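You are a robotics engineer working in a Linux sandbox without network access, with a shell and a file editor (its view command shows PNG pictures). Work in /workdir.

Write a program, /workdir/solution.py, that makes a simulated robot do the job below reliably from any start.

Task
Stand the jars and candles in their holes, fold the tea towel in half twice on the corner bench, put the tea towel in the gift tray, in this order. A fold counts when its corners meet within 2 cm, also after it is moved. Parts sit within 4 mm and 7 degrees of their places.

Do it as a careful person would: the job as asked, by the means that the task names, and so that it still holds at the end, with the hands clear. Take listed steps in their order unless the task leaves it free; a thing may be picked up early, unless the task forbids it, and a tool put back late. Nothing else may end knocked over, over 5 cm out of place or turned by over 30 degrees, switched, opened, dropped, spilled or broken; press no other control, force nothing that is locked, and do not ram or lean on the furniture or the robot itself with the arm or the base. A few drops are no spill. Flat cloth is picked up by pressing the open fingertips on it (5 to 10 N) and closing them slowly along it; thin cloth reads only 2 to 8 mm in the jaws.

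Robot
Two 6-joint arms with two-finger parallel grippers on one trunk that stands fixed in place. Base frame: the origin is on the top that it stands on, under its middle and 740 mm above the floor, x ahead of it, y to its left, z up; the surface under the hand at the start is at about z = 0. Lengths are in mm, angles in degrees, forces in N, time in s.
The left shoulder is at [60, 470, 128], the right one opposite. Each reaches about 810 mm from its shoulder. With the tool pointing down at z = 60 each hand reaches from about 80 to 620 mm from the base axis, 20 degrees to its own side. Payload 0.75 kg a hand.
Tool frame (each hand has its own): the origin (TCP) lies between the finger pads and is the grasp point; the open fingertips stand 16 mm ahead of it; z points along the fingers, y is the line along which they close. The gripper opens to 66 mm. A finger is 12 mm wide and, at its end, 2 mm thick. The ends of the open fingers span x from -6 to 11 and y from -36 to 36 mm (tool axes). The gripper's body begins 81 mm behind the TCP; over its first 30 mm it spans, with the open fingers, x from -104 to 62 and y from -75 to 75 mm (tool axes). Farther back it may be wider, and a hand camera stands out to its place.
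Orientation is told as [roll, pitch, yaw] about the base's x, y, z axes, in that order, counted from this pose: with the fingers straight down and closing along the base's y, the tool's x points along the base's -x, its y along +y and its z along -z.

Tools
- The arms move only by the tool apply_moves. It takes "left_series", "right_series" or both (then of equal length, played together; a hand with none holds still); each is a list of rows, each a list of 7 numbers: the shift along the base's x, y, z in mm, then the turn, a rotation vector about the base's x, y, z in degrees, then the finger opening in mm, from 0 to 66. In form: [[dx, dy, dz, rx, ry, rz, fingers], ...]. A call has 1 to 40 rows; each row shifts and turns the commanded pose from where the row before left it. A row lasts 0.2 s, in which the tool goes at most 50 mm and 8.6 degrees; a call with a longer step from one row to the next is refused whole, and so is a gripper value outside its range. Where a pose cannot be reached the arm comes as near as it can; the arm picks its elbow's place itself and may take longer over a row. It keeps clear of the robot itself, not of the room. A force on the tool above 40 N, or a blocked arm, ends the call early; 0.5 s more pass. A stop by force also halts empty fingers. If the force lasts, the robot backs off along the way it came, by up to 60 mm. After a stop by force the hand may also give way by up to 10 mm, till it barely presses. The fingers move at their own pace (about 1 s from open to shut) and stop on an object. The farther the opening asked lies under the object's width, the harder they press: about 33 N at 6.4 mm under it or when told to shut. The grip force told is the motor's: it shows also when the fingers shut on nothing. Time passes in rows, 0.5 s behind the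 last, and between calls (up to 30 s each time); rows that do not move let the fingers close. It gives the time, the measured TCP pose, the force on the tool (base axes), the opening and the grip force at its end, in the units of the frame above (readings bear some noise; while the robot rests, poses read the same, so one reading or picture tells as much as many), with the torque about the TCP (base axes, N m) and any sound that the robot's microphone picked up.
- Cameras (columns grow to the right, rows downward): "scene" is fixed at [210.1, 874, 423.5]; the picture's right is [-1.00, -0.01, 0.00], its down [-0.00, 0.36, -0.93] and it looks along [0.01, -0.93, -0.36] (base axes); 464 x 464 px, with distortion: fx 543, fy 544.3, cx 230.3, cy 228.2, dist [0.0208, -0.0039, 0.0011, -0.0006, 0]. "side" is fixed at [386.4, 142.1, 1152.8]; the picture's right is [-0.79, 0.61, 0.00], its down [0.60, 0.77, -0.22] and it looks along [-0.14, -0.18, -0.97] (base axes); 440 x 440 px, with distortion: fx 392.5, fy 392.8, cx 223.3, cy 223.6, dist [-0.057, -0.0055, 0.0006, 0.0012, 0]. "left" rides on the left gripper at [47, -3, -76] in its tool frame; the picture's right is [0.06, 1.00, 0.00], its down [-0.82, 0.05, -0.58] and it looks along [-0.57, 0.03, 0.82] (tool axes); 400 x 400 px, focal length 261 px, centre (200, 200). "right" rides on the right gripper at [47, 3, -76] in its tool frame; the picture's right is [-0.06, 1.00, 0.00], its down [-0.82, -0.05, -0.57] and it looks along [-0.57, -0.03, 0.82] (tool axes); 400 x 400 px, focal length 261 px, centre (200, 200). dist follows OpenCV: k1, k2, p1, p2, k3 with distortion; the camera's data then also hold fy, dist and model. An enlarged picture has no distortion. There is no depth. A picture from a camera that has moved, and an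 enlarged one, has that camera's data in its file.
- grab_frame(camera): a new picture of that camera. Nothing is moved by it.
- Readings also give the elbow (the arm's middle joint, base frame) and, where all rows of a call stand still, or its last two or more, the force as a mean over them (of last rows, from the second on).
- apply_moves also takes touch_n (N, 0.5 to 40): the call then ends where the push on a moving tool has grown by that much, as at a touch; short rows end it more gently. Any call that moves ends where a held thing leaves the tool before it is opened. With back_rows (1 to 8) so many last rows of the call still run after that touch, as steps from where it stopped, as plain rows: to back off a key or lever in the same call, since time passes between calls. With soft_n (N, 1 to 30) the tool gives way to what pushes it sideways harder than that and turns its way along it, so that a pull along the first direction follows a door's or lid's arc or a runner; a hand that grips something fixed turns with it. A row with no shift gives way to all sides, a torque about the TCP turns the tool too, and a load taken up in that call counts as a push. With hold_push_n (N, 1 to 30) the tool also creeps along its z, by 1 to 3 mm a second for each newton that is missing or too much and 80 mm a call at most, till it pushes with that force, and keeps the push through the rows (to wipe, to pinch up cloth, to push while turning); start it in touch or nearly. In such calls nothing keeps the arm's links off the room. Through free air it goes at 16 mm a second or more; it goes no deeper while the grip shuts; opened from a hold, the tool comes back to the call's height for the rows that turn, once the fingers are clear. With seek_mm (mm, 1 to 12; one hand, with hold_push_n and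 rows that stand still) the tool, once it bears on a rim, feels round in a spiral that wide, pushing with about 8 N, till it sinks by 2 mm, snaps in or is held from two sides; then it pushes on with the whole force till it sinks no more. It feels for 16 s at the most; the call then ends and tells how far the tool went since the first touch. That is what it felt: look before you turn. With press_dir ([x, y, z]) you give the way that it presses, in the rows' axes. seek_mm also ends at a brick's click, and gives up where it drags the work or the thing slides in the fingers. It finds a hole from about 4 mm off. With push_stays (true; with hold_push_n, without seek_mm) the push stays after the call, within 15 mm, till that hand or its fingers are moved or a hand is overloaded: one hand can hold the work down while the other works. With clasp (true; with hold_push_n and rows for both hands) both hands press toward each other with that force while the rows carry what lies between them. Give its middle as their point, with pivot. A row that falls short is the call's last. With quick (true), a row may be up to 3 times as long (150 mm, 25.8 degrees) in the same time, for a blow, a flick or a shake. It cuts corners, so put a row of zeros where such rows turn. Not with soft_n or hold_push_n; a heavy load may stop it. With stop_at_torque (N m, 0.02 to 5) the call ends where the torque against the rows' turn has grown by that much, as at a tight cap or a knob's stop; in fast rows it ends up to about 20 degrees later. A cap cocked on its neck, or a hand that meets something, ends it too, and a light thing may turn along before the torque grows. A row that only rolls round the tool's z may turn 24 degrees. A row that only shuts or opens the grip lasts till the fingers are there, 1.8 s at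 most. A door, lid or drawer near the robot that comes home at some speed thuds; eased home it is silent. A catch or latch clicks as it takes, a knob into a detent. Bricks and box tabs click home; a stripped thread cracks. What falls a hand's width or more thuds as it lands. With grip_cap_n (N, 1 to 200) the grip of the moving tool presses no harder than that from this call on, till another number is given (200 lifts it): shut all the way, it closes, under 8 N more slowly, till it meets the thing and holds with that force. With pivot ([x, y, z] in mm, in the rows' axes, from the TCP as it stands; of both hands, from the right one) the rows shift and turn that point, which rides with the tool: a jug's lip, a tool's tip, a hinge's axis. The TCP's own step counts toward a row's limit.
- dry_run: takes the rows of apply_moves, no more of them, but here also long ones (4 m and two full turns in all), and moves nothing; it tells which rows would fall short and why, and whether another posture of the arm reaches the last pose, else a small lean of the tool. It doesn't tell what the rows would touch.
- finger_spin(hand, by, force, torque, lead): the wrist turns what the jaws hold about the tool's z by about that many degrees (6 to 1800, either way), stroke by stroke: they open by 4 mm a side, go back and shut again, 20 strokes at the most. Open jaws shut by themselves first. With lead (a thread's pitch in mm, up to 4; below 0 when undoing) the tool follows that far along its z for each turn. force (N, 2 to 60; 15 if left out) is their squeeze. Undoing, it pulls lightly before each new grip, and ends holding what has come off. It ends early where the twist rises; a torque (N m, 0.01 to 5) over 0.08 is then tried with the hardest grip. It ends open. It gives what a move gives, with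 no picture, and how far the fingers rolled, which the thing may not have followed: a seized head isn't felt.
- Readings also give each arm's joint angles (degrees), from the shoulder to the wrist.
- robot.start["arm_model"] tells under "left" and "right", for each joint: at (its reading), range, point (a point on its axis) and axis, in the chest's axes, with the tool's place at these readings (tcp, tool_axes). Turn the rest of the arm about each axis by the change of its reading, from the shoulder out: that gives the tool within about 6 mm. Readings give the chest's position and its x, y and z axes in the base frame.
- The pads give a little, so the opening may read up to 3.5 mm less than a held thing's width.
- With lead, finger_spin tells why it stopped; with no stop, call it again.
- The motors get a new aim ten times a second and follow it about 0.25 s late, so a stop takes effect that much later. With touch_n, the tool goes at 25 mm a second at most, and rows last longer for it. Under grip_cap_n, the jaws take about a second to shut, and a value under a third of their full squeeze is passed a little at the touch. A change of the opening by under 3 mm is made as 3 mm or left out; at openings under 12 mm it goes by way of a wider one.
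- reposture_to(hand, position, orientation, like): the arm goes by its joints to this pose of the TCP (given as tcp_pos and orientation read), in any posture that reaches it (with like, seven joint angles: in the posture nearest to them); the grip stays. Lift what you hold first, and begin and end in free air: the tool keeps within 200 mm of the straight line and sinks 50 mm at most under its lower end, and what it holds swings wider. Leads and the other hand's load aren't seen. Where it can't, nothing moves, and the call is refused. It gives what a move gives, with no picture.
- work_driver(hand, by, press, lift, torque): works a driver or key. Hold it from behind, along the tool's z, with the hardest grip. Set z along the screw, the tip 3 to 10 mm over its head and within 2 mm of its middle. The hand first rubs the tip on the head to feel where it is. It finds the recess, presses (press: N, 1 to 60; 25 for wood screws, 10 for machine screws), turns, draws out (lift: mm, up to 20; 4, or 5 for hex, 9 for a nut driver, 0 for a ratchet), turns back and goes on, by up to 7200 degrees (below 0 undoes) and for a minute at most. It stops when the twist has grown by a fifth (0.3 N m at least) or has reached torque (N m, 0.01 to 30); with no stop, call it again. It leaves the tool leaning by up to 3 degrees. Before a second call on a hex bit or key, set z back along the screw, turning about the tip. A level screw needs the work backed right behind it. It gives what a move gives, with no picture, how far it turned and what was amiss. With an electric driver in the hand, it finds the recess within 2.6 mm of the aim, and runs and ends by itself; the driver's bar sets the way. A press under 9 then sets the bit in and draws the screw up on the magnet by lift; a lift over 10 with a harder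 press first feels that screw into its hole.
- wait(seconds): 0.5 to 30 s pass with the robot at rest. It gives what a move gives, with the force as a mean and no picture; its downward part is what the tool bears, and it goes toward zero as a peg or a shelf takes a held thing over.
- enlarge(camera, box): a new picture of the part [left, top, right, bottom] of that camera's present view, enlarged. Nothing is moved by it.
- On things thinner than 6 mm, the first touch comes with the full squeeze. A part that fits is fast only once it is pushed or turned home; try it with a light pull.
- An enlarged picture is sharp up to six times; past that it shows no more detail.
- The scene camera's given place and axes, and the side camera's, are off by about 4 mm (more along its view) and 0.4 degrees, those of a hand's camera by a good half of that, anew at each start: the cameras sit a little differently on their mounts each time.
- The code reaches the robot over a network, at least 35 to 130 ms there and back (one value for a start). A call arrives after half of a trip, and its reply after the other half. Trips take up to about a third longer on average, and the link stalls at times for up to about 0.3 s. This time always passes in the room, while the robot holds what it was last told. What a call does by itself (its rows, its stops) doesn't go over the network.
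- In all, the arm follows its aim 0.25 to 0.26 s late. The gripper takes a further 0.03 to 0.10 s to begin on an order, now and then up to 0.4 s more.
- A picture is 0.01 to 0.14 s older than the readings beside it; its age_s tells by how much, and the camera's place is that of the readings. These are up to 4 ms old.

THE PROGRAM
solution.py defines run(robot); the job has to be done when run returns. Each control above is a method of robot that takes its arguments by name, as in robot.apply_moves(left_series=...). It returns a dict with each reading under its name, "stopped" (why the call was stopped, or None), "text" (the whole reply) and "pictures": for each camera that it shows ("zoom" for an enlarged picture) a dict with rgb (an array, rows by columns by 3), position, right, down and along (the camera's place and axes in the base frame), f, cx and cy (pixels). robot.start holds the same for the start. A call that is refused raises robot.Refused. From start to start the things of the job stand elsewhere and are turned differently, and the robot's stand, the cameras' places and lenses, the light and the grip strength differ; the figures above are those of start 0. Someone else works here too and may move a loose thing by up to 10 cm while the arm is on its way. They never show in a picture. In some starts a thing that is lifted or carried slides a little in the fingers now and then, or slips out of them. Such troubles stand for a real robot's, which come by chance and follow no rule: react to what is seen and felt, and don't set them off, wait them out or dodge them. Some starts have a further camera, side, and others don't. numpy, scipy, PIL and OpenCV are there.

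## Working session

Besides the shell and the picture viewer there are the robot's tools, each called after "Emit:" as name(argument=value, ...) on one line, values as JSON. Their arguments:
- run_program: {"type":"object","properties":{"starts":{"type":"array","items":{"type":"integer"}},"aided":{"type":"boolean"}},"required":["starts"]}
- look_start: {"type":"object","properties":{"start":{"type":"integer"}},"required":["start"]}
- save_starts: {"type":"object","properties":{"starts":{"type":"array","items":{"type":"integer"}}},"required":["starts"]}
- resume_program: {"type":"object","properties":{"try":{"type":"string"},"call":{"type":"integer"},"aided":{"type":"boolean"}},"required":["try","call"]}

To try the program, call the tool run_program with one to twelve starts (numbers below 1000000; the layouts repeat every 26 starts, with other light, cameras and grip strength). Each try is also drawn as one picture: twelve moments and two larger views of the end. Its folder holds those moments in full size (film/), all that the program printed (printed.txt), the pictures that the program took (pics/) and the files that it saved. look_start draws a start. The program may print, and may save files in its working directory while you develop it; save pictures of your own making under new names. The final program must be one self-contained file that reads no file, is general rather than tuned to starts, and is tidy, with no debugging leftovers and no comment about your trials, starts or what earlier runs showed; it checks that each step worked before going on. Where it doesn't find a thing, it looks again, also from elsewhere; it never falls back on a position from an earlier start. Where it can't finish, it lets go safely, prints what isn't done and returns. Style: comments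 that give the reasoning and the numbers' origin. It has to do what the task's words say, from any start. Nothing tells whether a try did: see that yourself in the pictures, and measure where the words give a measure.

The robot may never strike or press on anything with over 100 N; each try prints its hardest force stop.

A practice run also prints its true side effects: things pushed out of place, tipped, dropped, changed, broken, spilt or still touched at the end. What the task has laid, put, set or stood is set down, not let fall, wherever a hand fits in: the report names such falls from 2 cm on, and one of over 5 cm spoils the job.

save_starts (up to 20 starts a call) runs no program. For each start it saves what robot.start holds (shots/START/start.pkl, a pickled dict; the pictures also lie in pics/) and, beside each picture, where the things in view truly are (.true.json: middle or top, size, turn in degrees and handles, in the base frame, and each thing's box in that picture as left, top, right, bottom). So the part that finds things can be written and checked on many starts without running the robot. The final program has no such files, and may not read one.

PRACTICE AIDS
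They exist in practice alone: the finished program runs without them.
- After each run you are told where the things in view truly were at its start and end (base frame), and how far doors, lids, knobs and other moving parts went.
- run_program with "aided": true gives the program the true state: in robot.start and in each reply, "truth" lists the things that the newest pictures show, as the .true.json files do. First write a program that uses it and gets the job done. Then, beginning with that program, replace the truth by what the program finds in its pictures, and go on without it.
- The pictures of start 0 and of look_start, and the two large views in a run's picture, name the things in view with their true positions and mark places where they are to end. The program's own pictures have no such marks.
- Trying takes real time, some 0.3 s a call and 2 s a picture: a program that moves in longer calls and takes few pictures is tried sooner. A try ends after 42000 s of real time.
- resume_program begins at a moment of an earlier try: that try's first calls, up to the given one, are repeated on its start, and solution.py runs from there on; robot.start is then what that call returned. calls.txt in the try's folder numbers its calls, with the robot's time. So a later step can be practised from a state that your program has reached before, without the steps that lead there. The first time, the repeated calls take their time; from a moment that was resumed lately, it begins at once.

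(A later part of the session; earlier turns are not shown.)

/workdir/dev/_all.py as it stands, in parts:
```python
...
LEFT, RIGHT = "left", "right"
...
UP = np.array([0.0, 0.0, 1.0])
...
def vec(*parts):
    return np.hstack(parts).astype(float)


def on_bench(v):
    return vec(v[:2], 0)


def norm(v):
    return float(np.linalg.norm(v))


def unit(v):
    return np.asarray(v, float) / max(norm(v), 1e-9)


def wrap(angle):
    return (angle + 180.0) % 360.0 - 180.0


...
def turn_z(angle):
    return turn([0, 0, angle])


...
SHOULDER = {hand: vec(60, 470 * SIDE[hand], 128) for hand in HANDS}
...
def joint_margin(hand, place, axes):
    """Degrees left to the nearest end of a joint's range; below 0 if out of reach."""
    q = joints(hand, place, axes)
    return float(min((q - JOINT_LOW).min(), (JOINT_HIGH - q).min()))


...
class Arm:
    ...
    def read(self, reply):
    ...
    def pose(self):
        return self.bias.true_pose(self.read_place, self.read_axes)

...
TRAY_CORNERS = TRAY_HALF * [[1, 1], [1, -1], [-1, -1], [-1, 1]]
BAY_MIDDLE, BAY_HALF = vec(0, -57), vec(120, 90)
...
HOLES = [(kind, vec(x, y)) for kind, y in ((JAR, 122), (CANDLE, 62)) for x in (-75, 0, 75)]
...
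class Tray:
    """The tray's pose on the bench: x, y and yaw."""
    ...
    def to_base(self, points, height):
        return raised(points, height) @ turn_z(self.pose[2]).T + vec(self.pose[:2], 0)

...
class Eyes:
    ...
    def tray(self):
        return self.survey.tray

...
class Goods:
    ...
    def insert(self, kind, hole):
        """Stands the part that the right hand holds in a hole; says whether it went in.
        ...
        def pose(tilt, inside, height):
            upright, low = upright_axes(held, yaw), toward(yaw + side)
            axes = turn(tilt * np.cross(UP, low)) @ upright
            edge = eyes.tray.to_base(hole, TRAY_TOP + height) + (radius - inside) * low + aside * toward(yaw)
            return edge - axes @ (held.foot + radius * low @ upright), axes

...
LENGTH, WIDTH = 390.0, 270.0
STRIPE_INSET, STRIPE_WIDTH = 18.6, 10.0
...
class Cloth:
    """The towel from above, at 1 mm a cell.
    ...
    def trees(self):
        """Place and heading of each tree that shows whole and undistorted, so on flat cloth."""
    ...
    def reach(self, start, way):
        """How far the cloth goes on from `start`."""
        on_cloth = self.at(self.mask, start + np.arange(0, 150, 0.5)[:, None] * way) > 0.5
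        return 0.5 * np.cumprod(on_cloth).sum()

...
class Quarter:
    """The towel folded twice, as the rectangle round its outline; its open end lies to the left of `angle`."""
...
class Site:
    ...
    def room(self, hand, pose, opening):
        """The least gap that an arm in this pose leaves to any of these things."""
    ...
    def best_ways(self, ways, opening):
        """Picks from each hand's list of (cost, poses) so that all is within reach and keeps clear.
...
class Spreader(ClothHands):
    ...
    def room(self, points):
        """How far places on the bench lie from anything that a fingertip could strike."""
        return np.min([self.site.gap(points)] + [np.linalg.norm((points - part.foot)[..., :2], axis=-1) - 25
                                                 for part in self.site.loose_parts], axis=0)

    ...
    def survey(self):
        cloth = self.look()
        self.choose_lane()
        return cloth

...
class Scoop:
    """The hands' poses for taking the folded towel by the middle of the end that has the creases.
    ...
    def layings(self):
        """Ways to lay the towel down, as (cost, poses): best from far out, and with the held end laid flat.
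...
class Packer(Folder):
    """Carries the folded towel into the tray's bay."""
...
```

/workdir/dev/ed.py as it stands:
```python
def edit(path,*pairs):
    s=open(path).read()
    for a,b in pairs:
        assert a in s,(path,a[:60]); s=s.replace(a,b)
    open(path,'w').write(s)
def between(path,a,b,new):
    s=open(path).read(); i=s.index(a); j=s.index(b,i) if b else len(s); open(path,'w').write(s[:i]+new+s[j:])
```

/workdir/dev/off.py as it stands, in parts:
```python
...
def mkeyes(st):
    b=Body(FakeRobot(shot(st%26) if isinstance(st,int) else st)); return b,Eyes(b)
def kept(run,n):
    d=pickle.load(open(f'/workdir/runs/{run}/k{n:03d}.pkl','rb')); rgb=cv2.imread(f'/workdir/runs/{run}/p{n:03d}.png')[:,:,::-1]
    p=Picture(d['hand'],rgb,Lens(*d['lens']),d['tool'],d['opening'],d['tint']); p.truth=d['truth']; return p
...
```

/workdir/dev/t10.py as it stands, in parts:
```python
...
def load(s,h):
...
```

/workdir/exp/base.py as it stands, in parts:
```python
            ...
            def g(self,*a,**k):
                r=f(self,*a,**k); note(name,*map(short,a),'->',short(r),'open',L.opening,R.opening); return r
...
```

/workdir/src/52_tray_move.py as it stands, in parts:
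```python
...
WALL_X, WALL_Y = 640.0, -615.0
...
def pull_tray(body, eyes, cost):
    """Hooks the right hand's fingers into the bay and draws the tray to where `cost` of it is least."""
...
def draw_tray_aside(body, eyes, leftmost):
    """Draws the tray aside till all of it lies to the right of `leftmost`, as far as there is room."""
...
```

View /workdir/viz/a.png

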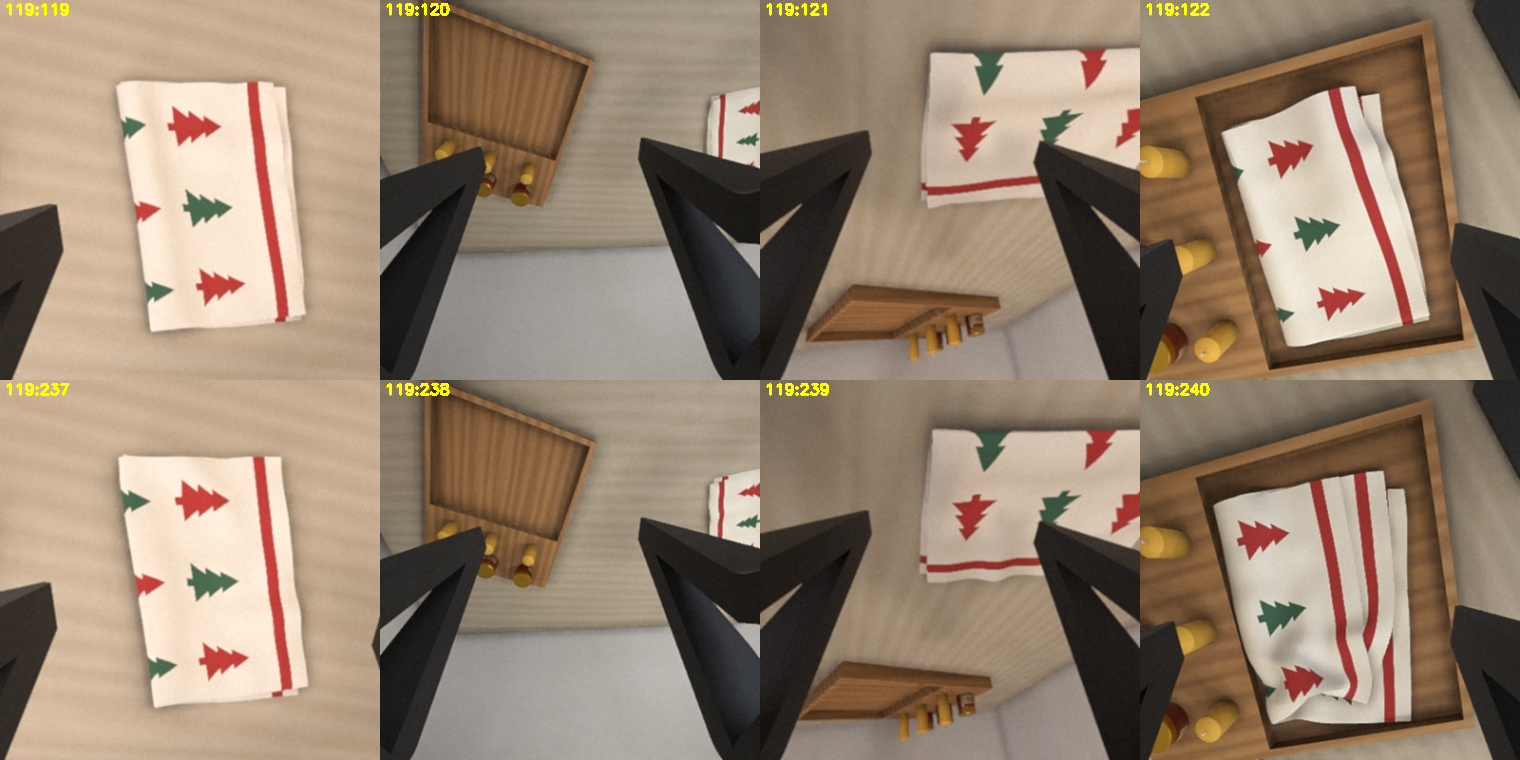

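```bash
cd /workdir && cat > dev/t141.py <<'EOF'
# stow: grip readings, laying roll and outcome
import sys,re,os,glob; import numpy as np
cor=lambda l:np.array(re.findall(r'\((-?\d+),(-?\d+),(-?\d+)\)',l),float)[-4:]
def offs(l):
    m=re.search(r'QUARTER \[(\d+)\].*\((-?\d+),(-?\d+),0\)\', (-?\d+)',l); C=cor(l); mid=np.array([float(m.group(2)),float(m.group(3)),0]); a=np.radians(float(m.group(4)))
    u=np.array([-np.sin(a),np.cos(a),0]); v=np.array([np.cos(a),np.sin(a),0]); u*=np.sign((C.mean(0)-mid)@u); v*=np.sign((C.mean(0)-mid)@v)
    return ' '.join('%3d,%3d'%tuple(x) for x in ((C[1:]-C[0])@np.array([u,v]).T).round())+' g%2d'%max(np.linalg.norm(x-y) for x in C for y in C),m.group(1)
for d in sorted(sum((glob.glob(f'/workdir/runs/{r}_start*') for r in sys.argv[1:]),[])):
    if not os.path.exists(d+'/notes.txt'): continue
    L=open(d+'/notes.txt').read().split('\n'); G={int(x.split()[0][1:]):x for x in open(d+'/log.txt') if x.startswith('#') and ' pic ' not in x}
    for i,l in enumerate(L):
        if ' take_quarter Q' in l:
            n=int(l.split()[0][1:]); q0=[x for x in L[:i] if 'QUARTER' in x][-1]; q1=[x for x in L[i:] if 'QUARTER' in x][:1]
            if not q1: continue
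            og=lambda k:re.search(r' o([\d.]+) g([\d.]+)',G[k]).groups()
            ori=lambda k:re.findall(r'\[(.*?)\]',G[k])[1]
            sw=max(k for k in G if k<n and 'hold_p' in G[k])
            print(d.split('/')[-1].replace('_start','/').ljust(8),l.split()[4],'L %4s/%4s'%og(sw+1),'R %4s/%4s'%og(n-3),'%4s'%og(n+1)[0],'roll %5s %5s'%(ori(n+2).split(',')[0],ori(n+3).split(',')[0]),'|',offs(q0)[0],'|',*offs(q1[0]))
EOF
python3 dev/t141.py 146 148 154 162 165
```

```text
146/52   26 L  2.5/ 8.3 R  4.7/ 4.9  4.0 roll -14.0   0.8 |  -3,  4  -4, -1  -4, -2 g 7 |   2, -3  -1, -1   2, -6 g 9 113
146/61   26 L  2.3/ 7.6 R  3.9/ 4.2  3.9 roll -31.7 -31.8 |   1, -2  -4,  1  -1,-13 g14 |   4, -5   1,  0   7,-10 g13 137
146/62   26 L  2.4/ 6.7 R  3.6/25.6  3.1 roll   0.0 -31.9 |  -3,  3  -7,  8 -11,  2 g13 |   4,  2   0,  6   5, -6 g13 120
146/72   26 L  4.0/12.3 R  4.8/ 6.0  3.0 roll -32.0 -32.4 |   0,  4  -3,  4  -4,  1 g 8 |   4,  0  -2,  4   2, -5 g11 167
146/73   26 L  4.0/10.0 R  3.6/11.6  2.9 roll   0.4 -29.9 |   0,  2  -4,  5  -2, -4 g 9 |   2,  0  -8,  5   0,-10 g17 127
146/74   44 L  6.5/ 9.2 R  3.0/13.4  2.7 roll   1.7 -33.7 |   0,  1 -14,  6 -15,  2 g16 |  -5, 91   7, 85  18, 73 g91 138
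146/77   26 L  2.1/ 8.8 R  3.9/ 5.8  3.6 roll   0.4   0.2 |  -2,  5  -3,  7  -1,  1 g 8 |   2,  2   3,  3   6, -5 g 8 141
148/79   26 L  1.9/33.0 R  3.8/ 4.8  3.6 roll -13.9 -30.2 |  -3,  5   0,-11   1,-13 g18 |   0,  4  -2, -1   4, -6 g10 123
148/80   26 L  3.4/ 4.8 R  3.1/27.4  3.1 roll -19.0 -32.2 |   1,  2   9,  1   6, -2 g 9 |   3,  1   1, -2   5,-10 g12 176
148/82   26 L  2.9/24.6 R  8.1/17.5  3.3 roll   0.4 -21.0 |   1, -1  -8, -6   0,-25 g26 |   6, -2 -11,  6   0,-18 g27 122
148/83   26 L  1.8/33.0 R  3.8/ 7.0  3.5 roll   1.6 -19.0 |   1,  2   1, -2   1, -7 g 9 |   3, -1  -2,  3   2, -8 g11 127
148/84   26 L  2.4/ 6.5 R  3.1/33.1  2.9 roll -31.1 -33.6 |   1,  1  -3,  2  -1,-10 g13 |   4, -5  -7,  3  -1, -9 g13 140
148/85   26 L  2.0/ 6.6 R  3.5/ 8.6  3.5 roll -10.5 -29.0 |  -2,  2  -4,  4  -4,  1 g 6 |   1,  1  -6,  5  -1, -3 g 9 113
148/86   26 L  2.4/ 3.5 R  4.0/ 7.8  3.6 roll -33.1 -33.2 |  -2,  1 -12,  2 -12, -3 g13 |   4, -4 -12,  3  -3, -5 g17 111
154/89   26 L  1.8/33.1 R  3.2/33.5  3.0 roll  -2.9 -33.6 |   3,  1   0, -1   2,-12 g17 |  13, -1  14, -4  18,-21 g28 133
154/90   26 L  2.4/10.5 R  3.3/27.2  3.2 roll -13.8 -29.4 |  -1,  0   1, -2   0, -7 g 9 |   2, -4   4, -3   7,-13 g15 123
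154/91   26 L  2.5/ 3.2 R  3.4/23.2  3.1 roll -16.2 -32.7 |  -1,  0  -4,  0  -1, -7 g 8 |   2, -2  -4,  0  15,-22 g30 129
154/92   26 L  1.9/32.6 R  3.5/11.0  3.4 roll -32.3 -34.9 |  -2,  1  -3,  2   4, -7 g11 |   1, -2  -5,  3   2, -6 g11 133
154/94   26 L  1.6/33.6 R  3.9/ 9.4  3.5 roll -16.3 -30.2 |   2,  3  -5,  4  -4, -2 g 8 |   4,  2  -1,  6   6, -5 g13 126
154/95   26 L  2.5/33.0 R  4.0/ 6.7  3.4 roll   0.5   0.1 |  -8, 12 -12, 13 -14,  8 g17 |   2,  0  -8,  6   5,-14 g24 123
154/96   26 L  2.1/31.1 R  4.0/11.1  2.9 roll   2.6   1.7 |   4,  2   0,  2  -2, -4 g11 |   6, -2  -2,  0  11,-18 g22 146
162/100  26 L  2.0/26.2 R  4.2/ 8.9  3.6 roll   1.4 -33.5 |   2, -5 -15, 13  -3,  0 g26 |   5, -8 -11,  4   3,-14 g24 118
162/102  26 L  2.2/32.4 R  3.6/12.1  3.2 roll -31.3 -31.1 |  -1,  0  -5,  1  -1, -8 g 9 |   0, -1  -3,  1   3,-11 g13 122
162/103  26 L  4.1/ 6.3 R  4.1/ 6.7  3.6 roll   0.1   0.0 |   1,  0  -2,  4   0, -2 g 6 |   5, -1  -1,  1   5,-12 g14 144
162/104  26 L  1.8/32.6 R  4.0/11.8  3.4 roll -14.1   1.2 |  -1,  5  -4,  6  -4,  2 g 7 |   3, -2   0,  2   8,-10 g14 115
162/105  26 L  2.1/11.6 R  3.8/ 4.2  3.8 roll -13.3 -29.9 |  -1,  1   3, -4   6,-10 g13 |   1,  0   3, -5   6,-12 g14 116
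162/107  26 L  2.0/31.2 R  3.6/13.5  2.9 roll   0.9 -30.0 |  -1,  0  -8,  7  -7,  2 g11 |   1, -2  -8,  6  -2, -2 g12 159
162/109  26 L  1.6/32.1 R  3.2/32.5  3.2 roll   1.3 -18.4 |   1, -3   2, -3   2,-15 g15 |   3, -1   4,  0  13,-16 g20 126
162/97   26 L  3.9/11.1 R  3.9/11.5  3.1 roll   1.0 -10.1 |   1,  7   0,  5   2,  2 g 6 |   6,  1   0,  3  12,-14 g20 198
162/98   26 L  2.6/ 7.5 R  4.1/10.7  3.3 roll -32.5 -32.1 |   0,  4  -4,  2  -2, -3 g 8 |   3, -1   1, -2   6,-12 g14 123
162/99   32 L  2.3/32.9 R  3.2/32.9  3.1 roll   0.5 -30.1 |  -2,  1  -2,  1  -1, -8 g 9 |   1, -2  -6,  1   0,-12 g19 113
165/111  26 L  2.0/33.1 R  4.7/ 9.0  3.5 roll -10.7 -29.2 |  -1, -6 -13,  6   1,-10 g21 |   4, -9  -9,  5   5,-16 g24 114
165/111  26 L  3.1/33.0 R  3.5/32.8  2.7 roll -10.8 -29.1 |  -1,  3  -2,  5  -1,  2 g 7 |   3,  0   4,  0  15,-14 g20 211
165/119  26 L  2.7/ 4.1 R  3.3/30.2  3.0 roll -45.7 -28.4 |   1, -1   2,  2   5, -9 g12 |  30, 67  34, 78  44, 61 g85 122
165/119  26 L  3.3/ 4.8 R  4.5/ 6.9  4.2 roll -45.7 -28.7 |  -1,  4   5,  2   3,  3 g 9 |   0,  1  16,-14  17,-48 g51 240
165/125  26 L  2.1/ 7.1 R  3.9/ 4.8  3.7 roll   0.1 -29.9 |   1,  1   4,  2   3, -4 g 9 |   2,  1   1,  4   7, -8 g14 107
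165/126  26 L  4.3/10.7 R  3.0/33.0  3.0 roll   0.7 -33.7 |  -2, -1 -13,  9  -8,  2 g16 |   1, -3  -9,  3  -4, -6 g11 131
165/126  26 L  2.7/ 4.1 R  3.4/32.8  3.0 roll   0.5 -33.3 |   1, -1  -8, 22 -14, 23 g28 |   1, -2  -2, 23   0, 22 g24 172
```

```bash
cd /workdir && cat src/52_tray_move.py; cat > dev/t142.py <<'EOF'
# true lateral offset in the half against the shear left
import sys,re,os,glob; import numpy as np
cor=lambda l:np.array(re.findall(r'\((-?\d+),(-?\d+),(-?\d+)\)',l),float)[-4:]
X=[]
for d in sorted(sum((glob.glob(f'/workdir/runs/{r}_start*') for r in sys.argv[1:]),[])):
    if not os.path.exists(d+'/notes.txt'): continue
    L=open(d+'/notes.txt').read().split('\n'); first=None; st=False
    for i,l in enumerate(L):
        if ' FLAT ' in l:
            s=np.mean([float(x) for x in re.findall(r'\ds(-?[\d.]+)',l)])
            if ' stretch ' not in L[i-2]: first=s
        if ' fold_across ' in l and ' HALF ' in L[i+1] and 'Half' in L[i+1]:
            C=cor(L[i+1]); v=C[0]-C[3]; v/=np.linalg.norm(v)
            X.append((first,s,(C[0]-C[1])@v,(C[3]-C[2])@v,float(re.search(r'off(-?[\d.]+)',L[i+1]).group(1))))
X=np.array(X); np.set_printoptions(precision=1,suppress=True)
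print(len(X),X.mean(0),X.std(0)); y=X[:,2:4].mean(1); A=np.c_[X[:,:2],np.ones(len(X))]; c=np.linalg.lstsq(A,y,rcond=None)[0]; print(c,(y-A@c).std(),y.std(),np.corrcoef(y,X[:,4])[0,1])
EOF
python3 dev/t142.py 146 148 154 162 165
```

```text
# ---------------------------------------------------------------- moving the tray

# For each wall of the bay, in the tray's frame: where the open fingers bear on it, its outward
# direction, and the ways in which the tray follows from there without turning or slipping off.
PULLS = [(vec(0, 33), 90, (60, 75, 90, 105, 120)), (vec(0, -147), 270, (255, 270, 285)),
         (vec(120, -7), 0, (0, -15, -30)), (vec(-120, -7), 180, (180, 195, 210))]
# The nearest walls seen stand this far ahead and to the right.
WALL_X, WALL_Y = 640.0, -615.0
# The middle of the fingertips' ends, in tool axes.
TIP = vec(3.7, 0, FINGERTIP)


def tip_at(place, axes):
    return vec(place) - axes @ TIP, axes


def lifted(pose, by):
    return pose[0] + by * UP, pose[1]


def pull_tray(body, eyes, cost):
    """Hooks the right hand's fingers into the bay and draws the tray to where `cost` of it is least."""
    for _ in range(4):
        tray, choices = eyes.tray, []
        for (spot, wall, angles), facing, length in product(PULLS, (0, 180), range(20, 261, 10)):
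            # The fingertips pass over a folded towel in the bay, and still reach 9 mm below the rim.
            out, axes = toward(tray.pose[2] + wall), tool_axes(tray.pose[2] + wall + facing)
            hook = tray.to_base(spot, 15) - 9 * out
            for angle in angles:
                way = toward(tray.pose[2] + angle)
                # The soft arm trails by some 6 mm under the tray's drag.
                path = [tip_at(place, axes) for place in (hook - 10 * out, hook, hook + (length + 6) * way)]
                margin = min(joint_margin(RIGHT, *pose) for pose in (lifted(path[0], 80), *path))
                choices.append((cost(Tray(tray.pose + length * way)) + 0.1 * length + 10 * max(4 - margin, 0)
                                + 0.02 * facing * -out[1], path, out))
        best, path, out = min(choices, key=lambda choice: choice[0])
        if best > cost(tray) - 20:
            return
        body.travel({RIGHT: lifted(path[0], 45), LEFT: parked(LEFT)}, opening=66)
        body.settle({RIGHT: lifted(path[0], 22)}, speed=80)
        arm = body.arm[RIGHT]
        if not body.move(RIGHT, *path[0], speed=40, touch_n=10):
            body.follow({RIGHT: path[1:]}, speed=70, bearing=True)
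            tray.pose[:2] += (arm.place - path[1][0])[:2]
        body.follow({RIGHT: [(arm.place - 6 * out + rise * UP, arm.axes) for rise in (0, 100)]}, speed=100)
        locate_tray(body, eyes)


def draw_tray_aside(body, eyes, leftmost):
    """Draws the tray aside till all of it lies to the right of `leftmost`, as far as there is room."""
    def cost(tray):
        corners = tray.to_base(TRAY_CORNERS, 0)
        holes = tray.to_base([at for _, at in HOLES], 0)
        # The right arm's foot reaches to x = 170; a hand over a hole stands out by 125 mm.
        beyond = vec(175 - corners[:, 0].min(), corners[:, 0].max() - WALL_X + 25,
                     WALL_Y + 45 - corners[:, 1].min(), WALL_Y + 130 - holes[:, 1].min())
        return max(corners[:, 1].max() - leftmost, 0) + 3 * np.maximum(beyond, 0).sum()

    if eyes.tray.to_base(TRAY_CORNERS, 0)[:, 1].max() > leftmost + 20:
        pull_tray(body, eyes, cost)
48 [ 1.6 -3.1 -0.  -1.3 -2.1] [0.8 1.1 4.7 4.6 4.5]
[0.2 1.4 3.4] 4.251851322719733 4.517297142375672 0.8344633585818825
```

```bash
cd /workdir && grep -l "layings\|\.laying()" dev/*.py; grep -h ROOM runs/1[456]*_start*/notes.txt | wc -l; sed -n 1,60p src/40_tray.py
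```

```text
dev/_all.py
dev/t106.py
dev/t132.py
dev/t82.py
44


# ---------------------------------------------------------------- the gift tray

# Measured in pictures, in the tray's own frame: x across it, y toward the holes.
TRAY_HALF, TRAY_TOP, TRAY_FLOOR = vec(128, 155), 24.0, 6.0
TRAY_CORNERS = TRAY_HALF * [[1, 1], [1, -1], [-1, -1], [-1, 1]]
BAY_MIDDLE, BAY_HALF = vec(0, -57), vec(120, 90)
JAR, CANDLE = "jar", "candle"
HOLE_RADIUS = {JAR: 19.5, CANDLE: 11.5}
HOLES = [(kind, vec(x, y)) for kind, y in ((JAR, 122), (CANDLE, 62)) for x in (-75, 0, 75)]


def box_sides(middle, half, count):
    """Points along a rectangle's sides and the outward normal at each."""
    points, normals = [], []
    for normal in ((1, 0), (0, 1), (-1, 0), (0, -1)):
        for share in np.linspace(-0.95, 0.95, count):
            points.append(middle + half * (vec(normal) + share * vec(normal[::-1])))
            normals.append(normal)
    return np.array(points), np.array(normals, float)


def circle(count):
    angles = np.linspace(0, 2 * np.pi, count, endpoint=False)
    return np.stack([np.cos(angles), np.sin(angles)], 1)


def raised(points, height):
    points = np.asarray(points, float)
    return np.concatenate([points[..., :2], np.broadcast_to(height, points.shape[:-1])[..., None]], -1)


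class Tray:
    """The tray's pose on the bench: x, y and yaw."""

    def __init__(self, pose):
        self.pose = vec(pose)

    def to_base(self, points, height):
        return raised(points, height) @ turn_z(self.pose[2]).T + vec(self.pose[:2], 0)

    def to_own(self, points):
        return ((raised(points, 0) - vec(self.pose[:2], 0)) @ turn_z(self.pose[2]))[..., :2]

    def distance(self, points, middle=0.0, half=TRAY_HALF):
        """Level distance from the tray's outline, or from another box in it; below 0 inside."""
        return box_distance(self.to_own(points) - middle, half)


def box_distance(points, half):
    beyond = abs(points) - half
    return np.linalg.norm(np.maximum(beyond, 0), axis=-1) + np.minimum(beyond.max(-1), 0)


def search_tray(picture):
    """Rough tray poses, best first: its outline must hold the wood, and its holes be dark."""
    plan = Plan((-80, -860), (800, 300), 4.0)
    wood = plan.draw(picture.lens, picture.wood, TRAY_TOP)
    bench = plan.draw(picture.lens, picture.bench, TRAY_TOP)
```

```bash
cd /workdir && cat dev/t132.py | head -30; cat > dev/t143.py <<'EOF'
import sys,re,os; sys.path.insert(0,'/workdir/dev')
from off import *
seen={}
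for f in sorted(glob.glob('/workdir/runs/1*_start*/notes.txt')):
    for l in open(f):
        if ' ROOM ' in l: seen[int(f.split('start')[1].split('/')[0])%26]=[vec([float(x) for x in g.split()]) for g in re.findall(r'\[(.*?)\]',l)]
b,e=mkeyes(0); t=Packer(b,e)
for k in sorted(seen):
    e.survey.tray=tray=Tray(seen[k][1]); out=[]
    for lean in (20,10,0):
        Scoop.LEAN=lean; best=[]
        for a in (tray.pose[2],tray.pose[2]+180):
            sc=Scoop(tray.to_base(BAY_MIDDLE,0)+turn_z(a)@vec(-LENGTH/4,4,0),a)
            for par,(c,ps) in zip(product((265, 250, 235), (0, 15, 30, 45), (30, 20, 10, 0)),sc.layings()):
                jm=min(joint_margin(RIGHT,*p) for p in ps)
                if jm>-3: best.append((c+10*t.site.best_ways({RIGHT:[(0,ps)]},10)[1],par,int(wrap(a))))
        out.append('%5.1f %s a%d'%min(best) if best else '-')
    print(k,seen[k][0].round(),tray.pose.round(),tray.to_base(BAY_MIDDLE,0).round()[:2],' | '.join(out))
EOF
time python3 dev/t143.py
```

```text
# laying variants per run
import sys,re,os; sys.path.insert(0,'/workdir/dev')
from off import *
b,e=mkeyes(0); t=Packer(b,e)
cases=[('119',(387,-460,-112)),('111',(411,-367,-85))]
for d in sorted(sum((glob.glob(f'/workdir/runs/{r}_start*') for r in sys.argv[1:]),[])):
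    if os.path.exists(d+'/cal.pkl'): cases.append((d.split('start')[-1],pickle.load(open(d+'/cal.pkl','rb'))[3]))
names=[(a,*v) for a in (0,180) for v in product((265,250,235),(0,15,30,45),(30,20,10,0))]
for n,pose in sorted(cases,key=lambda c:int(c[0])%26):
    tray=e.survey.tray=Tray(pose)
    ways=[way for angle in (tray.pose[2],tray.pose[2]+180) for way in Scoop(tray.to_base(BAY_MIDDLE,0)+turn_z(angle)@vec(-LENGTH/4,4,0),angle).layings()]
    p,short=t.site.best_ways({RIGHT:ways},10); i=[k for k,w in enumerate(ways) if w[1] is p[RIGHT]][0]
    print(int(n)%26,n,vec(pose).round(),'dir %d'%wrap(pose[2]+names[i][0]),names[i],'cost %.0f short %.1f'%(ways[i][0],short),'margins',[int(joint_margin(RIGHT,*q)) for q in p[RIGHT]])
0 [ 326. -425.  354.] [ 326. -425.  354.] [ 320. -482.]  15.0 (265, 15, 0) a-6 |  27.2 (265, 0, 0) a-6 |  27.9 (265, 0, 0) a-6
1 [ 331. -312.   66.] [ 420. -384.   65.] [ 472. -408.]   6.0 (265, 30, 30) a-114 |  14.0 (265, 30, 10) a-114 |  15.0 (265, 15, 0) a65
2 [ 314. -304.  285.] [ 436. -369.  286.] [ 381. -385.]   3.0 (265, 15, 30) a-73 |   3.0 (265, 15, 30) a-73 |   3.0 (265, 15, 30) a-73
3 [ 386. -253.  183.] [ 359. -363.  183.] [ 355. -306.]   6.0 (250, 0, 30) a-176 |   6.0 (250, 0, 30) a-176 |   7.0 (265, 15, 20) a3
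4 [ 349. -275.  330.] [ 394. -377.  329.] [ 365. -426.]   8.0 (250, 0, 30) a149 |   8.0 (265, 0, 10) a-30 |   0.0 (265, 0, 30) a-30
5 [ 328. -246.   50.] [ 406. -378.   50.] [ 450. -414.]   7.0 (265, 15, 20) a-130 |   7.0 (265, 15, 20) a-130 |  11.0 (265, 15, 10) a-130
6 [ 383. -393.  302.] [ 402. -377.  301.] [ 354. -407.]   6.0 (265, 30, 30) a-58 |   3.0 (265, 15, 30) a-58 |   3.0 (265, 15, 30) a-58
7 [ 411. -373.  275.] [ 411. -373.  275.] [ 354. -378.]   3.0 (265, 15, 30) a-84 |   3.0 (265, 15, 30) a-84 |   3.0 (265, 15, 30) a-84
8 [ 348. -311.  245.] [ 416. -354.  245.] [ 365. -330.]   6.0 (265, 30, 30) a-115 |   3.0 (265, 15, 30) a-115 |   0.0 (265, 0, 30) a-115
9 [ 327. -301.  158.] [ 431. -340.  157.] [ 453. -288.]   6.0 (265, 30, 30) a-23 |   6.0 (265, 30, 30) a-23 |   8.0 (265, 0, 10) a156
10 [ 357. -174.  144.] [ 384. -341.  143.] [ 418. -296.]   0.0 (265, 0, 30) a-36 |   3.0 (265, 15, 30) a-36 |   3.0 (265, 15, 30) a-36
11 [ 281. -195.   93.] [ 330. -344.   92.] [ 387. -341.]   0.0 (265, 0, 30) a-87 |   0.0 (265, 0, 30) a-87 |   0.0 (265, 0, 30) a-87
12 [ 365. -219.    3.] [ 356. -369.    4.] [ 360. -426.]   9.0 (250, 15, 30) a-176 |  11.0 (250, 15, 30) a-176 |  12.0 (265, 0, 0) a3
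13 [ 320. -243.  206.] [ 369. -341.  206.] [ 344. -290.]   9.0 (250, 15, 30) a-153 |   9.0 (250, 15, 30) a-153 |   9.0 (250, 15, 30) a-153
14 [ 403. -183.  269.] [ 400. -337.  270.] [ 343. -337.]   5.2 (265, 0, 30) a-89 |   0.0 (265, 0, 30) a-89 |   0.0 (265, 0, 30) a-89
15 [ 376. -463.  247.] [ 376. -463.  247.] [ 323. -441.]  21.0 (235, 45, 30) a-112 |   9.0 (265, 30, 30) a-112 |   6.0 (265, 30, 30) a-112
16 [ 317. -163.  266.] [ 444. -373.  268.] [ 387. -371.]   3.0 (265, 15, 30) a-91 |   3.0 (265, 15, 30) a-91 |   3.0 (265, 15, 30) a-91
17 [ 364. -347.  352.] [ 362. -402.  353.] [ 356. -458.]  12.0 (265, 0, 0) a-6 |  12.0 (265, 0, 0) a-6 |  12.0 (265, 0, 0) a-6
18 [ 333. -458.   14.] [ 333. -458.   14.] [ 346. -514.]   8.0 (265, 0, 10) a13 |   8.0 (265, 0, 10) a13 |  12.0 (265, 0, 0) a13
19 [ 348. -228.  180.] [ 325. -363.  180.] [ 324. -306.]  12.0 (265, 0, 0) a0 |   8.0 (265, 0, 10) a0 |   4.0 (265, 0, 20) a0
20 [ 387. -351.   85.] [ 381. -415.   85.] [ 437. -420.]   6.0 (265, 30, 30) a-95 |   6.0 (265, 30, 30) a-95 |   9.0 (265, 45, 30) a-95
21 [ 324. -364.  108.] [ 367. -355.  107.] [ 422. -338.]   0.0 (265, 0, 30) a-72 |   0.0 (265, 0, 30) a-72 |   0.0 (265, 0, 30) a-72
22 [ 340. -284.  164.] [ 336. -343.  164.] [ 351. -288.]   0.0 (265, 0, 30) a-15 |   0.0 (265, 0, 30) a-15 |   0.0 (265, 0, 30) a-15
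23 [ 333. -345.  114.] [ 379. -364.  114.] [ 431. -340.]   0.0 (265, 0, 30) a-65 |   0.0 (265, 0, 30) a-65 |   0.0 (265, 0, 30) a-65
24 [ 323. -204.  238.] [ 391. -361.  240.] [ 342. -332.]   6.0 (265, 30, 30) a-120 |   6.0 (265, 30, 30) a-120 |   3.0 (265, 15, 30) a-120
25 [ 348. -207.  345.] [ 351. -390.  345.] [ 336. -445.]  12.0 (265, 0, 0) a-14 |  12.0 (265, 0, 0) a-14 |  12.0 (265, 0, 0) a-14
real	0m41.338s
user	0m40.930s
sys	0m0.137s
```

```bash
cd /workdir && cat > /tmp/e.py <<'EOF'
import sys; sys.path.insert(0,'/workdir/dev')
from ed import *
p='/workdir/src/52_tray_move.py'
between(p,'def draw_tray_aside',None,'''def draw_tray_aside(body, eyes, leftmost):
    """Draws the tray aside till all of it lies to the right of `leftmost`, as far as there is room."""
    def misplaced(tray):
        # Nearer than 305 mm to its shoulder, the right arm cannot let the towel hang straight over the bay.
        return (max(tray.to_base(TRAY_CORNERS, 0)[:, 1].max() - leftmost, 0)
                + max(305 - norm(on_bench(tray.to_base(BAY_MIDDLE, 0) - SHOULDER[RIGHT])), 0))

    def cost(tray):
        corners = tray.to_base(TRAY_CORNERS, 0)
        holes = tray.to_base([at for _, at in HOLES], 0)
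        # The right arm's foot reaches to x = 170; a hand over a hole stands out by 125 mm.
        beyond = vec(175 - corners[:, 0].min(), corners[:, 0].max() - WALL_X + 25,
                     WALL_Y + 45 - corners[:, 1].min(), WALL_Y + 130 - holes[:, 1].min())
        return misplaced(tray) + 3 * np.maximum(beyond, 0).sum()

    if misplaced(eyes.tray) > 20:
        pull_tray(body, eyes, cost)
''')
EOF
python3 /tmp/e.py; cat > dev/t144.py <<'EOF'
import sys,re,os; sys.path.insert(0,'/workdir/dev')
from off import *
import off
seen={}
for f in sorted(glob.glob('/workdir/runs/1*_start*/notes.txt')):
    for l in open(f):
        if ' ROOM ' in l: seen[int(f.split('start')[1].split('/')[0])]=[vec([float(x) for x in g.split()]) for g in re.findall(r'\[(.*?)\]',l)]+[float(l.split()[-1])]
b,e=mkeyes(0); t=Packer(b,e)
class A: pass
class B:
    arm={RIGHT:A()}
    def travel(s,*a,**k): pass
    settle=travel
    def move(s,*a,**k): return None
    def follow(s,p,**k):
        s.arm[RIGHT].place,s.arm[RIGHT].axes=p[RIGHT][-1]
        if 'bearing' in k: s.arm[RIGHT].place=s.arm[RIGHT].place-6*unit(p[RIGHT][-1][0]-p[RIGHT][0][0]); print('.',end='')
off.locate_tray=lambda *a:None
for k in sorted(seen,key=lambda k:k%26):
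    if k%26 not in (0,15,18,25,17,6,12,7) or k<70: continue
    e.survey.tray=tray=Tray(seen[k][0]); off.draw_tray_aside(B(),e,min(-200,seen[k][2]-420)); best=[]
    for a in (tray.pose[2],tray.pose[2]+180):
        sc=Scoop(tray.to_base(BAY_MIDDLE,0)+turn_z(a)@vec(-LENGTH/4,4,0),a)
        for par,(c,ps) in zip(product((265, 250, 235), (0, 15, 30, 45), (30, 20, 10, 0)),sc.layings()):
            jm=min(joint_margin(RIGHT,*p) for p in ps)
            if jm>-3: best.append((c+10*t.site.best_ways({RIGHT:[(0,ps)]},10)[1],par,int(wrap(a))))
    print(k%26,k,seen[k][0].round(),seen[k][1].round(),tray.pose.round(),tray.to_base(BAY_MIDDLE,0).round()[:2],'%5.1f %s a%d'%min(best),end=' back ')
    off.pull_tray(B(),e,lambda tr: norm((tr.pose-seen[k][0])[:2])); print('%.0f'%norm((tray.pose-seen[k][0])[:2]))
EOF
time python3 dev/t144.py
```

```text
..0 104 [ 326. -425.  354.] [ 326. -425.  354.] [ 374. -404.  354.] [ 368. -461.]   9.0 (250, 15, 30) a174 back .2
.6 84 [ 383. -393.  302.] [ 402. -377.  301.] [ 408. -378.  302.] [ 360. -408.]   6.0 (265, 30, 30) a-58 back .0
.7 85 [ 410. -372.  275.] [ 410. -372.  275.] [ 414. -412.  275.] [ 357. -417.]   6.0 (265, 30, 30) a-84 back .0
7 111 [ 411. -373.  275.] [ 411. -373.  275.] [ 411. -373.  275.] [ 354. -378.]   3.0 (265, 15, 30) a-84 back 0
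.12 90 [ 365. -219.    3.] [ 356. -369.    4.] [ 376. -409.    3.] [ 380. -466.]   5.3 (265, 15, 30) a-176 back .0
.15 93 [ 376. -463.  248.] [ 376. -463.  248.] [ 415. -371.  248.] [ 362. -349.]   6.0 (265, 30, 30) a-112 back .0
.15 119 [ 376. -463.  247.] [ 376. -463.  247.] [ 414. -371.  247.] [ 362. -349.]   6.0 (265, 30, 30) a-112 back .0
.17 95 [ 365. -346.  352.] [ 362. -402.  352.] [ 371. -396.  352.] [ 364. -452.]   9.0 (250, 15, 30) a172 back .0
.17 121 [ 364. -347.  352.] [ 362. -402.  353.] [ 371. -396.  352.] [ 363. -453.]   9.0 (250, 15, 30) a172 back .0
.18 96 [ 333. -458.   14.] [ 333. -458.   14.] [ 353. -391.   14.] [ 366. -446.]   8.0 (265, 0, 10) a13 back .18
.18 122 [ 333. -458.   14.] [ 333. -458.   14.] [ 352. -391.   14.] [ 366. -447.]   8.0 (265, 0, 10) a13 back .18
.25 77 [ 348. -208.  345.] [ 337. -369.  346.] [ 348. -388.  345.] [ 333. -443.]  19.5 (265, 0, 0) a-14 back .0
.25 103 [ 348. -207.  345.] [ 351. -390.  345.] [ 349. -387.  345.] [ 334. -442.]  18.3 (265, 0, 0) a-14 back .0
real	0m16.699s
user	0m16.479s
sys	0m0.072s
```

```bash
cd /workdir && sed -i 's/Nearer than 305 mm/Nearer than 290 mm/; s/+ max(305 - norm/+ 2 * max(290 - norm/' src/52_tray_move.py && python3 dev/t144.py
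```

```text
.0 104 [ 326. -425.  354.] [ 326. -425.  354.] [ 355. -385.  354.] [ 350. -442.]  12.0 (265, 0, 0) a-6 back .13
.6 84 [ 383. -393.  302.] [ 402. -377.  301.] [ 397. -379.  302.] [ 348. -409.]   6.0 (265, 30, 30) a-58 back 20
.7 85 [ 410. -372.  275.] [ 410. -372.  275.] [ 414. -412.  275.] [ 357. -417.]   6.0 (265, 30, 30) a-84 back .0
7 111 [ 411. -373.  275.] [ 411. -373.  275.] [ 411. -373.  275.] [ 354. -378.]   3.0 (265, 15, 30) a-84 back 0
.12 90 [ 365. -219.    3.] [ 356. -369.    4.] [ 376. -409.    3.] [ 380. -466.]   5.3 (265, 15, 30) a-176 back .0
.15 93 [ 376. -463.  248.] [ 376. -463.  248.] [ 415. -371.  248.] [ 362. -349.]   6.0 (265, 30, 30) a-112 back .0
.15 119 [ 376. -463.  247.] [ 376. -463.  247.] [ 414. -371.  247.] [ 362. -349.]   6.0 (265, 30, 30) a-112 back .0
.17 95 [ 365. -346.  352.] [ 362. -402.  352.] [ 371. -396.  352.] [ 364. -452.]   9.0 (250, 15, 30) a172 back .0
.17 121 [ 364. -347.  352.] [ 362. -402.  353.] [ 371. -396.  352.] [ 363. -453.]   9.0 (250, 15, 30) a172 back .0
.18 96 [ 333. -458.   14.] [ 333. -458.   14.] [ 353. -391.   14.] [ 366. -446.]   8.0 (265, 0, 10) a13 back .18
18 122 [ 333. -458.   14.] [ 333. -458.   14.] [ 333. -458.   14.] [ 346. -514.]   8.0 (265, 0, 10) a13 back 0
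.25 77 [ 348. -208.  345.] [ 337. -369.  346.] [ 348. -388.  345.] [ 333. -443.]  19.5 (265, 0, 0) a-14 back .0
.25 103 [ 348. -207.  345.] [ 351. -390.  345.] [ 349. -387.  345.] [ 334. -442.]  18.3 (265, 0, 0) a-14 back .0
```

```bash
cd /workdir && cat > dev/t145.py <<'EOF'
import sys,re,os; sys.path.insert(0,'/workdir/dev')
from off import *
R=[]
for d in sorted(sum((glob.glob(f'/workdir/runs/{r}_start*') for r in sys.argv[1:]),[])):
    if not os.path.exists(d+'/notes.txt'): continue
    for l in open(d+'/notes.txt'):
        m=re.search(r'QUARTER \[(\d+)\].*\((-?\d+),(-?\d+),0\)\', (-?\d+)',l)
        if not m: continue
        C=np.array(re.findall(r'\((-?\d+),(-?\d+),(-?\d+)\)',l),float)[-4:]
        bay=float(m.group(3))<-150
        p=kept(d.split('/')[-1],int(m.group(1))); c=Cloth([p],12. if bay else 6.); q=Quarter(c,float(m.group(4)))
        if not hasattr(q,'edge'): continue
        u=np.cross(UP,q.out); D=(C[1:]-C[0])@np.array([u,q.out]).T
        spot=q.edge-STRIPE_INSET*q.out
        w=np.median([c.reach(spot+a*u,-q.out) for a in (5,12,19)])+STRIPE_INSET
        tr=[t for t,_ in c.trees()]; sc=np.nan
        if len(tr)==3: sc=max(norm(a-b) for a in tr for b in tr)/130
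        R.append((d.split('/')[-1].replace('_start','/'),int(m.group(1)),bay,w,sc,q.width,q.length,q.uncovered,q.overhang,*D[1],*D[2],max(norm(x-y) for x in C for y in C)))
pickle.dump(R,open('/tmp/R145.pkl','wb'))
EOF
time python3 dev/t145.py 146 148 154 162 165; python3 - <<'EOF'
import pickle,numpy as np
R=pickle.load(open('/tmp/R145.pkl','rb'))
for r in sorted(R,key=lambda r:-r[-1]):
    if r[-1]>16 or r[3]>141 or r[8]>6.5: print('%-8s %3d %d w%.0f sc%.3f %3.0fx%3.0f u%3.0f o%4.1f | c2 %3.0f,%3.0f c3 %3.0f,%3.0f g%.0f'%r)
X=np.array([r[2:] for r in R if r[-1]<35],float)
for b in (0,1):
    Y=X[X[:,0]==b]; A=np.c_[Y[:,1]-137,np.ones(len(Y))]; c=np.linalg.lstsq(A,Y[:,-2],rcond=None)[0]; print(b,len(Y),c,(Y[:,-2]-A@c).std(),Y[:,-2].std(),np.nanmean(Y[:,2]),np.nanstd(Y[:,2]))
EOF
```

```text
146/74   138 1 w121 sc0.999 137x203 u 16 o-0.5 | c2   7, 85 c3  17, 73 g92
146/74   141 1 w120 sc1.001 137x202 u 17 o 1.5 | c2   7, 86 c3  18, 73 g91
165/119  122 1 w118 sc1.006 139x209 u 11 o 4.0 | c2  34, 78 c3  44, 61 g85
165/119  240 1 w107 sc0.995 155x216 u 47 o 0.0 | c2  17,-14 c3  17,-48 g52
165/119  242 1 w122 sc0.985 151x213 u 29 o 5.0 | c2  12, -7 c3  10,-29 g32
154/91   129 1 w124 sc1.005 142x213 u 15 o 4.0 | c2  -4,  0 c3  15,-22 g30
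154/91   133 1 w123 sc1.007 141x213 u 15 o 4.0 | c2  -4,  0 c3  15,-22 g30
162/100  111 0 w127 sc1.004 145x210 u 18 o 2.0 | c2 -12,  6 c3   7,-14 g29
165/126  169 0 w142 scnan 145x204 u -0 o 9.5 | c2  -8, 22 c3 -14, 23 g28
154/89   133 1 w127 sc0.999 144x207 u 17 o 3.0 | c2  14, -4 c3  18,-21 g28
165/111  108 0 w126 sc1.000 144x206 u 18 o 1.5 | c2 -15,  4 c3   4,-16 g28
154/89   139 1 w127 sc1.001 144x208 u 16 o 2.0 | c2  13, -4 c3  18,-20 g28
148/82   122 1 w120 sc1.005 144x207 u 19 o 6.5 | c2 -11,  6 c3   0,-18 g27
162/100  113 0 w129 sc1.002 144x208 u  6 o 2.5 | c2 -15,  9 c3   1, -3 g27
165/126  168 0 w140 scnan 147x202 u  2 o 9.0 | c2 -14, 21 c3 -14, 19 g26
162/100  115 0 w131 sc1.013 146x204 u 11 o 2.0 | c2 -15, 13 c3  -3, -0 g26
162/100  114 0 w130 sc1.022 145x205 u 10 o 3.0 | c2 -16, 12 c3  -3, -0 g26
148/82   119 0 w119 sc0.994 143x201 u 23 o 0.5 | c2  -8, -6 c3   0,-25 g26
148/82   118 0 w121 sc0.994 144x201 u 22 o 4.0 | c2  -6, -3 c3   5,-25 g26
148/82   126 1 w119 sc0.998 143x205 u 19 o 6.0 | c2 -12,  6 c3  -1,-17 g26
165/111  114 1 w127 sc1.003 145x206 u 16 o 6.0 | c2  -9,  5 c3   5,-16 g25
165/126  172 1 w144 sc1.001 152x203 u  1 o 1.0 | c2  -2, 23 c3  -1, 22 g25
165/126  175 1 w144 sc1.003 153x201 u  2 o 1.5 | c2  -2, 22 c3  -0, 21 g24
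154/95   123 1 w126 sc0.984 144x206 u 16 o 5.0 | c2  -8,  6 c3   5,-14 g24
154/95   126 1 w127 sc0.989 145x206 u 17 o 4.5 | c2  -8,  6 c3   6,-14 g24
154/89   129 0 w131 sc0.977 139x199 u  8 o 2.5 | c2   1, -4 c3   1,-15 g24
162/100  118 1 w127 sc1.005 146x203 u 20 o 5.0 | c2 -11,  4 c3   3,-13 g24
154/96   146 1 w125 sc0.982 142x208 u 17 o 1.5 | c2  -2, -0 c3  11,-18 g22
154/96   148 1 w125 sc0.981 142x208 u 17 o 1.0 | c2  -2, -0 c3  11,-18 g22
165/111  111 0 w126 sc0.998 143x205 u 12 o 2.5 | c2 -13,  6 c3   1,-10 g21
165/111  110 0 w127 sc1.000 143x207 u 10 o 3.0 | c2 -11,  6 c3   3, -9 g21
154/95   119 0 w137 sc0.986 144x210 u  4 o14.0 | c2 -13, 11 c3 -17,  9 g21
162/109  126 1 w127 sc1.008 141x209 u 12 o 3.5 | c2   4,  0 c3  13,-16 g21
162/97   198 1 w128 sc1.009 142x210 u 13 o 5.0 | c2   0,  3 c3  12,-14 g21
165/111  211 1 w129 sc1.000 141x213 u 11 o 7.0 | c2   4,  0 c3  15,-14 g21
162/99   113 1 w126 scnan 144x201 u 15 o 5.0 | c2  -6,  1 c3   0,-12 g20
146/75   136 0 w126 sc0.983 140x208 u 10 o10.0 | c2 -14,  5 c3 -17, -5 g19
146/75   139 0 w127 sc0.988 142x209 u 10 o10.0 | c2 -14,  5 c3 -17, -5 g19
146/75   142 0 w127 sc0.987 142x209 u 10 o10.0 | c2 -14,  5 c3 -17, -5 g19
146/75   145 0 w127 sc0.987 142x209 u 10 o10.0 | c2 -14,  5 c3 -17, -5 g19
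146/75   148 0 w127 sc0.987 142x209 u  9 o10.0 | c2 -14,  5 c3 -17, -5 g19
146/75   151 0 w127 sc0.988 141x209 u  9 o10.0 | c2 -14,  5 c3 -17, -5 g19
165/126  127 0 w135 sc1.005 143x206 u  8 o 7.5 | c2 -16,  9 c3 -11,  2 g19
162/99   115 1 w130 sc0.991 142x201 u 10 o 5.0 | c2 -10,  2 c3  -4, -5 g19
162/99   131 1 w132 sc0.991 142x201 u  7 o 6.0 | c2 -10,  1 c3  -1, -3 g19
165/119  244 1 w125 sc0.985 142x210 u 10 o13.0 | c2  12, -5 c3   8,-13 g19
146/62   116 0 w138 sc0.974 144x201 u  2 o10.5 | c2 -10,  9 c3 -17,  4 g19
165/111  116 1 w132 sc0.998 146x202 u  6 o 6.0 | c2 -10,  6 c3  -0, -5 g19
148/79   119 0 w127 sc0.993 143x203 u 16 o 4.0 | c2  -0,-11 c3   2,-14 g19
146/74   128 0 w137 sc0.990 142x208 u  4 o17.0 | c2 -13,  6 c3 -16,  3 g18
148/79   120 0 w125 sc1.006 140x203 u 16 o 2.0 | c2  -1,-11 c3   1,-13 g18
154/95   120 0 w137 sc0.998 142x206 u  3 o 8.0 | c2 -11, 13 c3 -14,  9 g18
154/89   130 0 w131 sc1.001 141x203 u  8 o 6.0 | c2   0, -1 c3   2,-12 g18
146/73   127 1 w129 sc1.012 143x206 u 12 o 4.5 | c2  -8,  5 c3  -0,-10 g17
146/73   130 1 w128 sc1.012 143x207 u 13 o 5.5 | c2  -7,  5 c3   1,-10 g17
162/100  124 1 w131 sc1.006 143x208 u  2 o 4.5 | c2  -9,  4 c3  -2, -5 g17
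148/86   114 1 w134 sc1.009 143x213 u  6 o 9.5 | c2 -12,  3 c3  -3, -5 g17
148/86   111 1 w134 sc1.011 143x214 u  7 o 9.0 | c2 -12,  3 c3  -3, -5 g17
146/74   129 0 w136 sc1.001 142x210 u  5 o15.0 | c2 -15,  6 c3 -16,  2 g17
165/126  128 0 w133 sc1.012 141x204 u  7 o 4.5 | c2 -13,  9 c3  -8,  2 g16
146/74   132 0 w138 scnan 143x210 u  5 o16.0 | c2 -14,  6 c3 -15,  2 g16
146/74   135 0 w138 scnan 143x210 u  4 o16.0 | c2 -14,  6 c3 -15,  2 g16
162/100  120 1 w131 sc1.004 143x208 u  1 o 4.0 | c2  -9,  3 c3  -2, -4 g16
146/75   135 0 w130 sc0.977 140x204 u  7 o13.0 | c2 -10,  7 c3 -11, -2 g14
148/86   108 0 w132 sc1.010 140x206 u  7 o10.0 | c2 -12,  3 c3 -12, -3 g13
165/126  131 1 w131 sc0.995 144x207 u 10 o 7.0 | c2  -9,  3 c3  -4, -6 g11
148/86   107 0 w133 sc0.989 140x207 u  7 o 9.5 | c2  -8, -2 c3  -6, -6 g11
148/80   172 0 w132 scnan 141x205 u  7 o 7.5 | c2   4, -3 c3   3, -7 g9
154/94   122 0 w138 sc0.996 142x201 u  3 o 7.0 | c2  -4,  5 c3  -3,  0 g8
148/85   109 0 w134 sc0.992 137x201 u  4 o 7.5 | c2  -6,  2 c3  -6, -2 g8
0 100 [1.21269206 0.54160212] 4.438331175137793 6.971499169116264 0.9984529838765369 0.010334456188740345
1 74 [1.64027681 2.98492158] 3.318069187939978 7.452717192061673 1.0015208950278311 0.00859971191620837
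real	0m33.603s
user	0m33.067s
sys	0m1.604s
```

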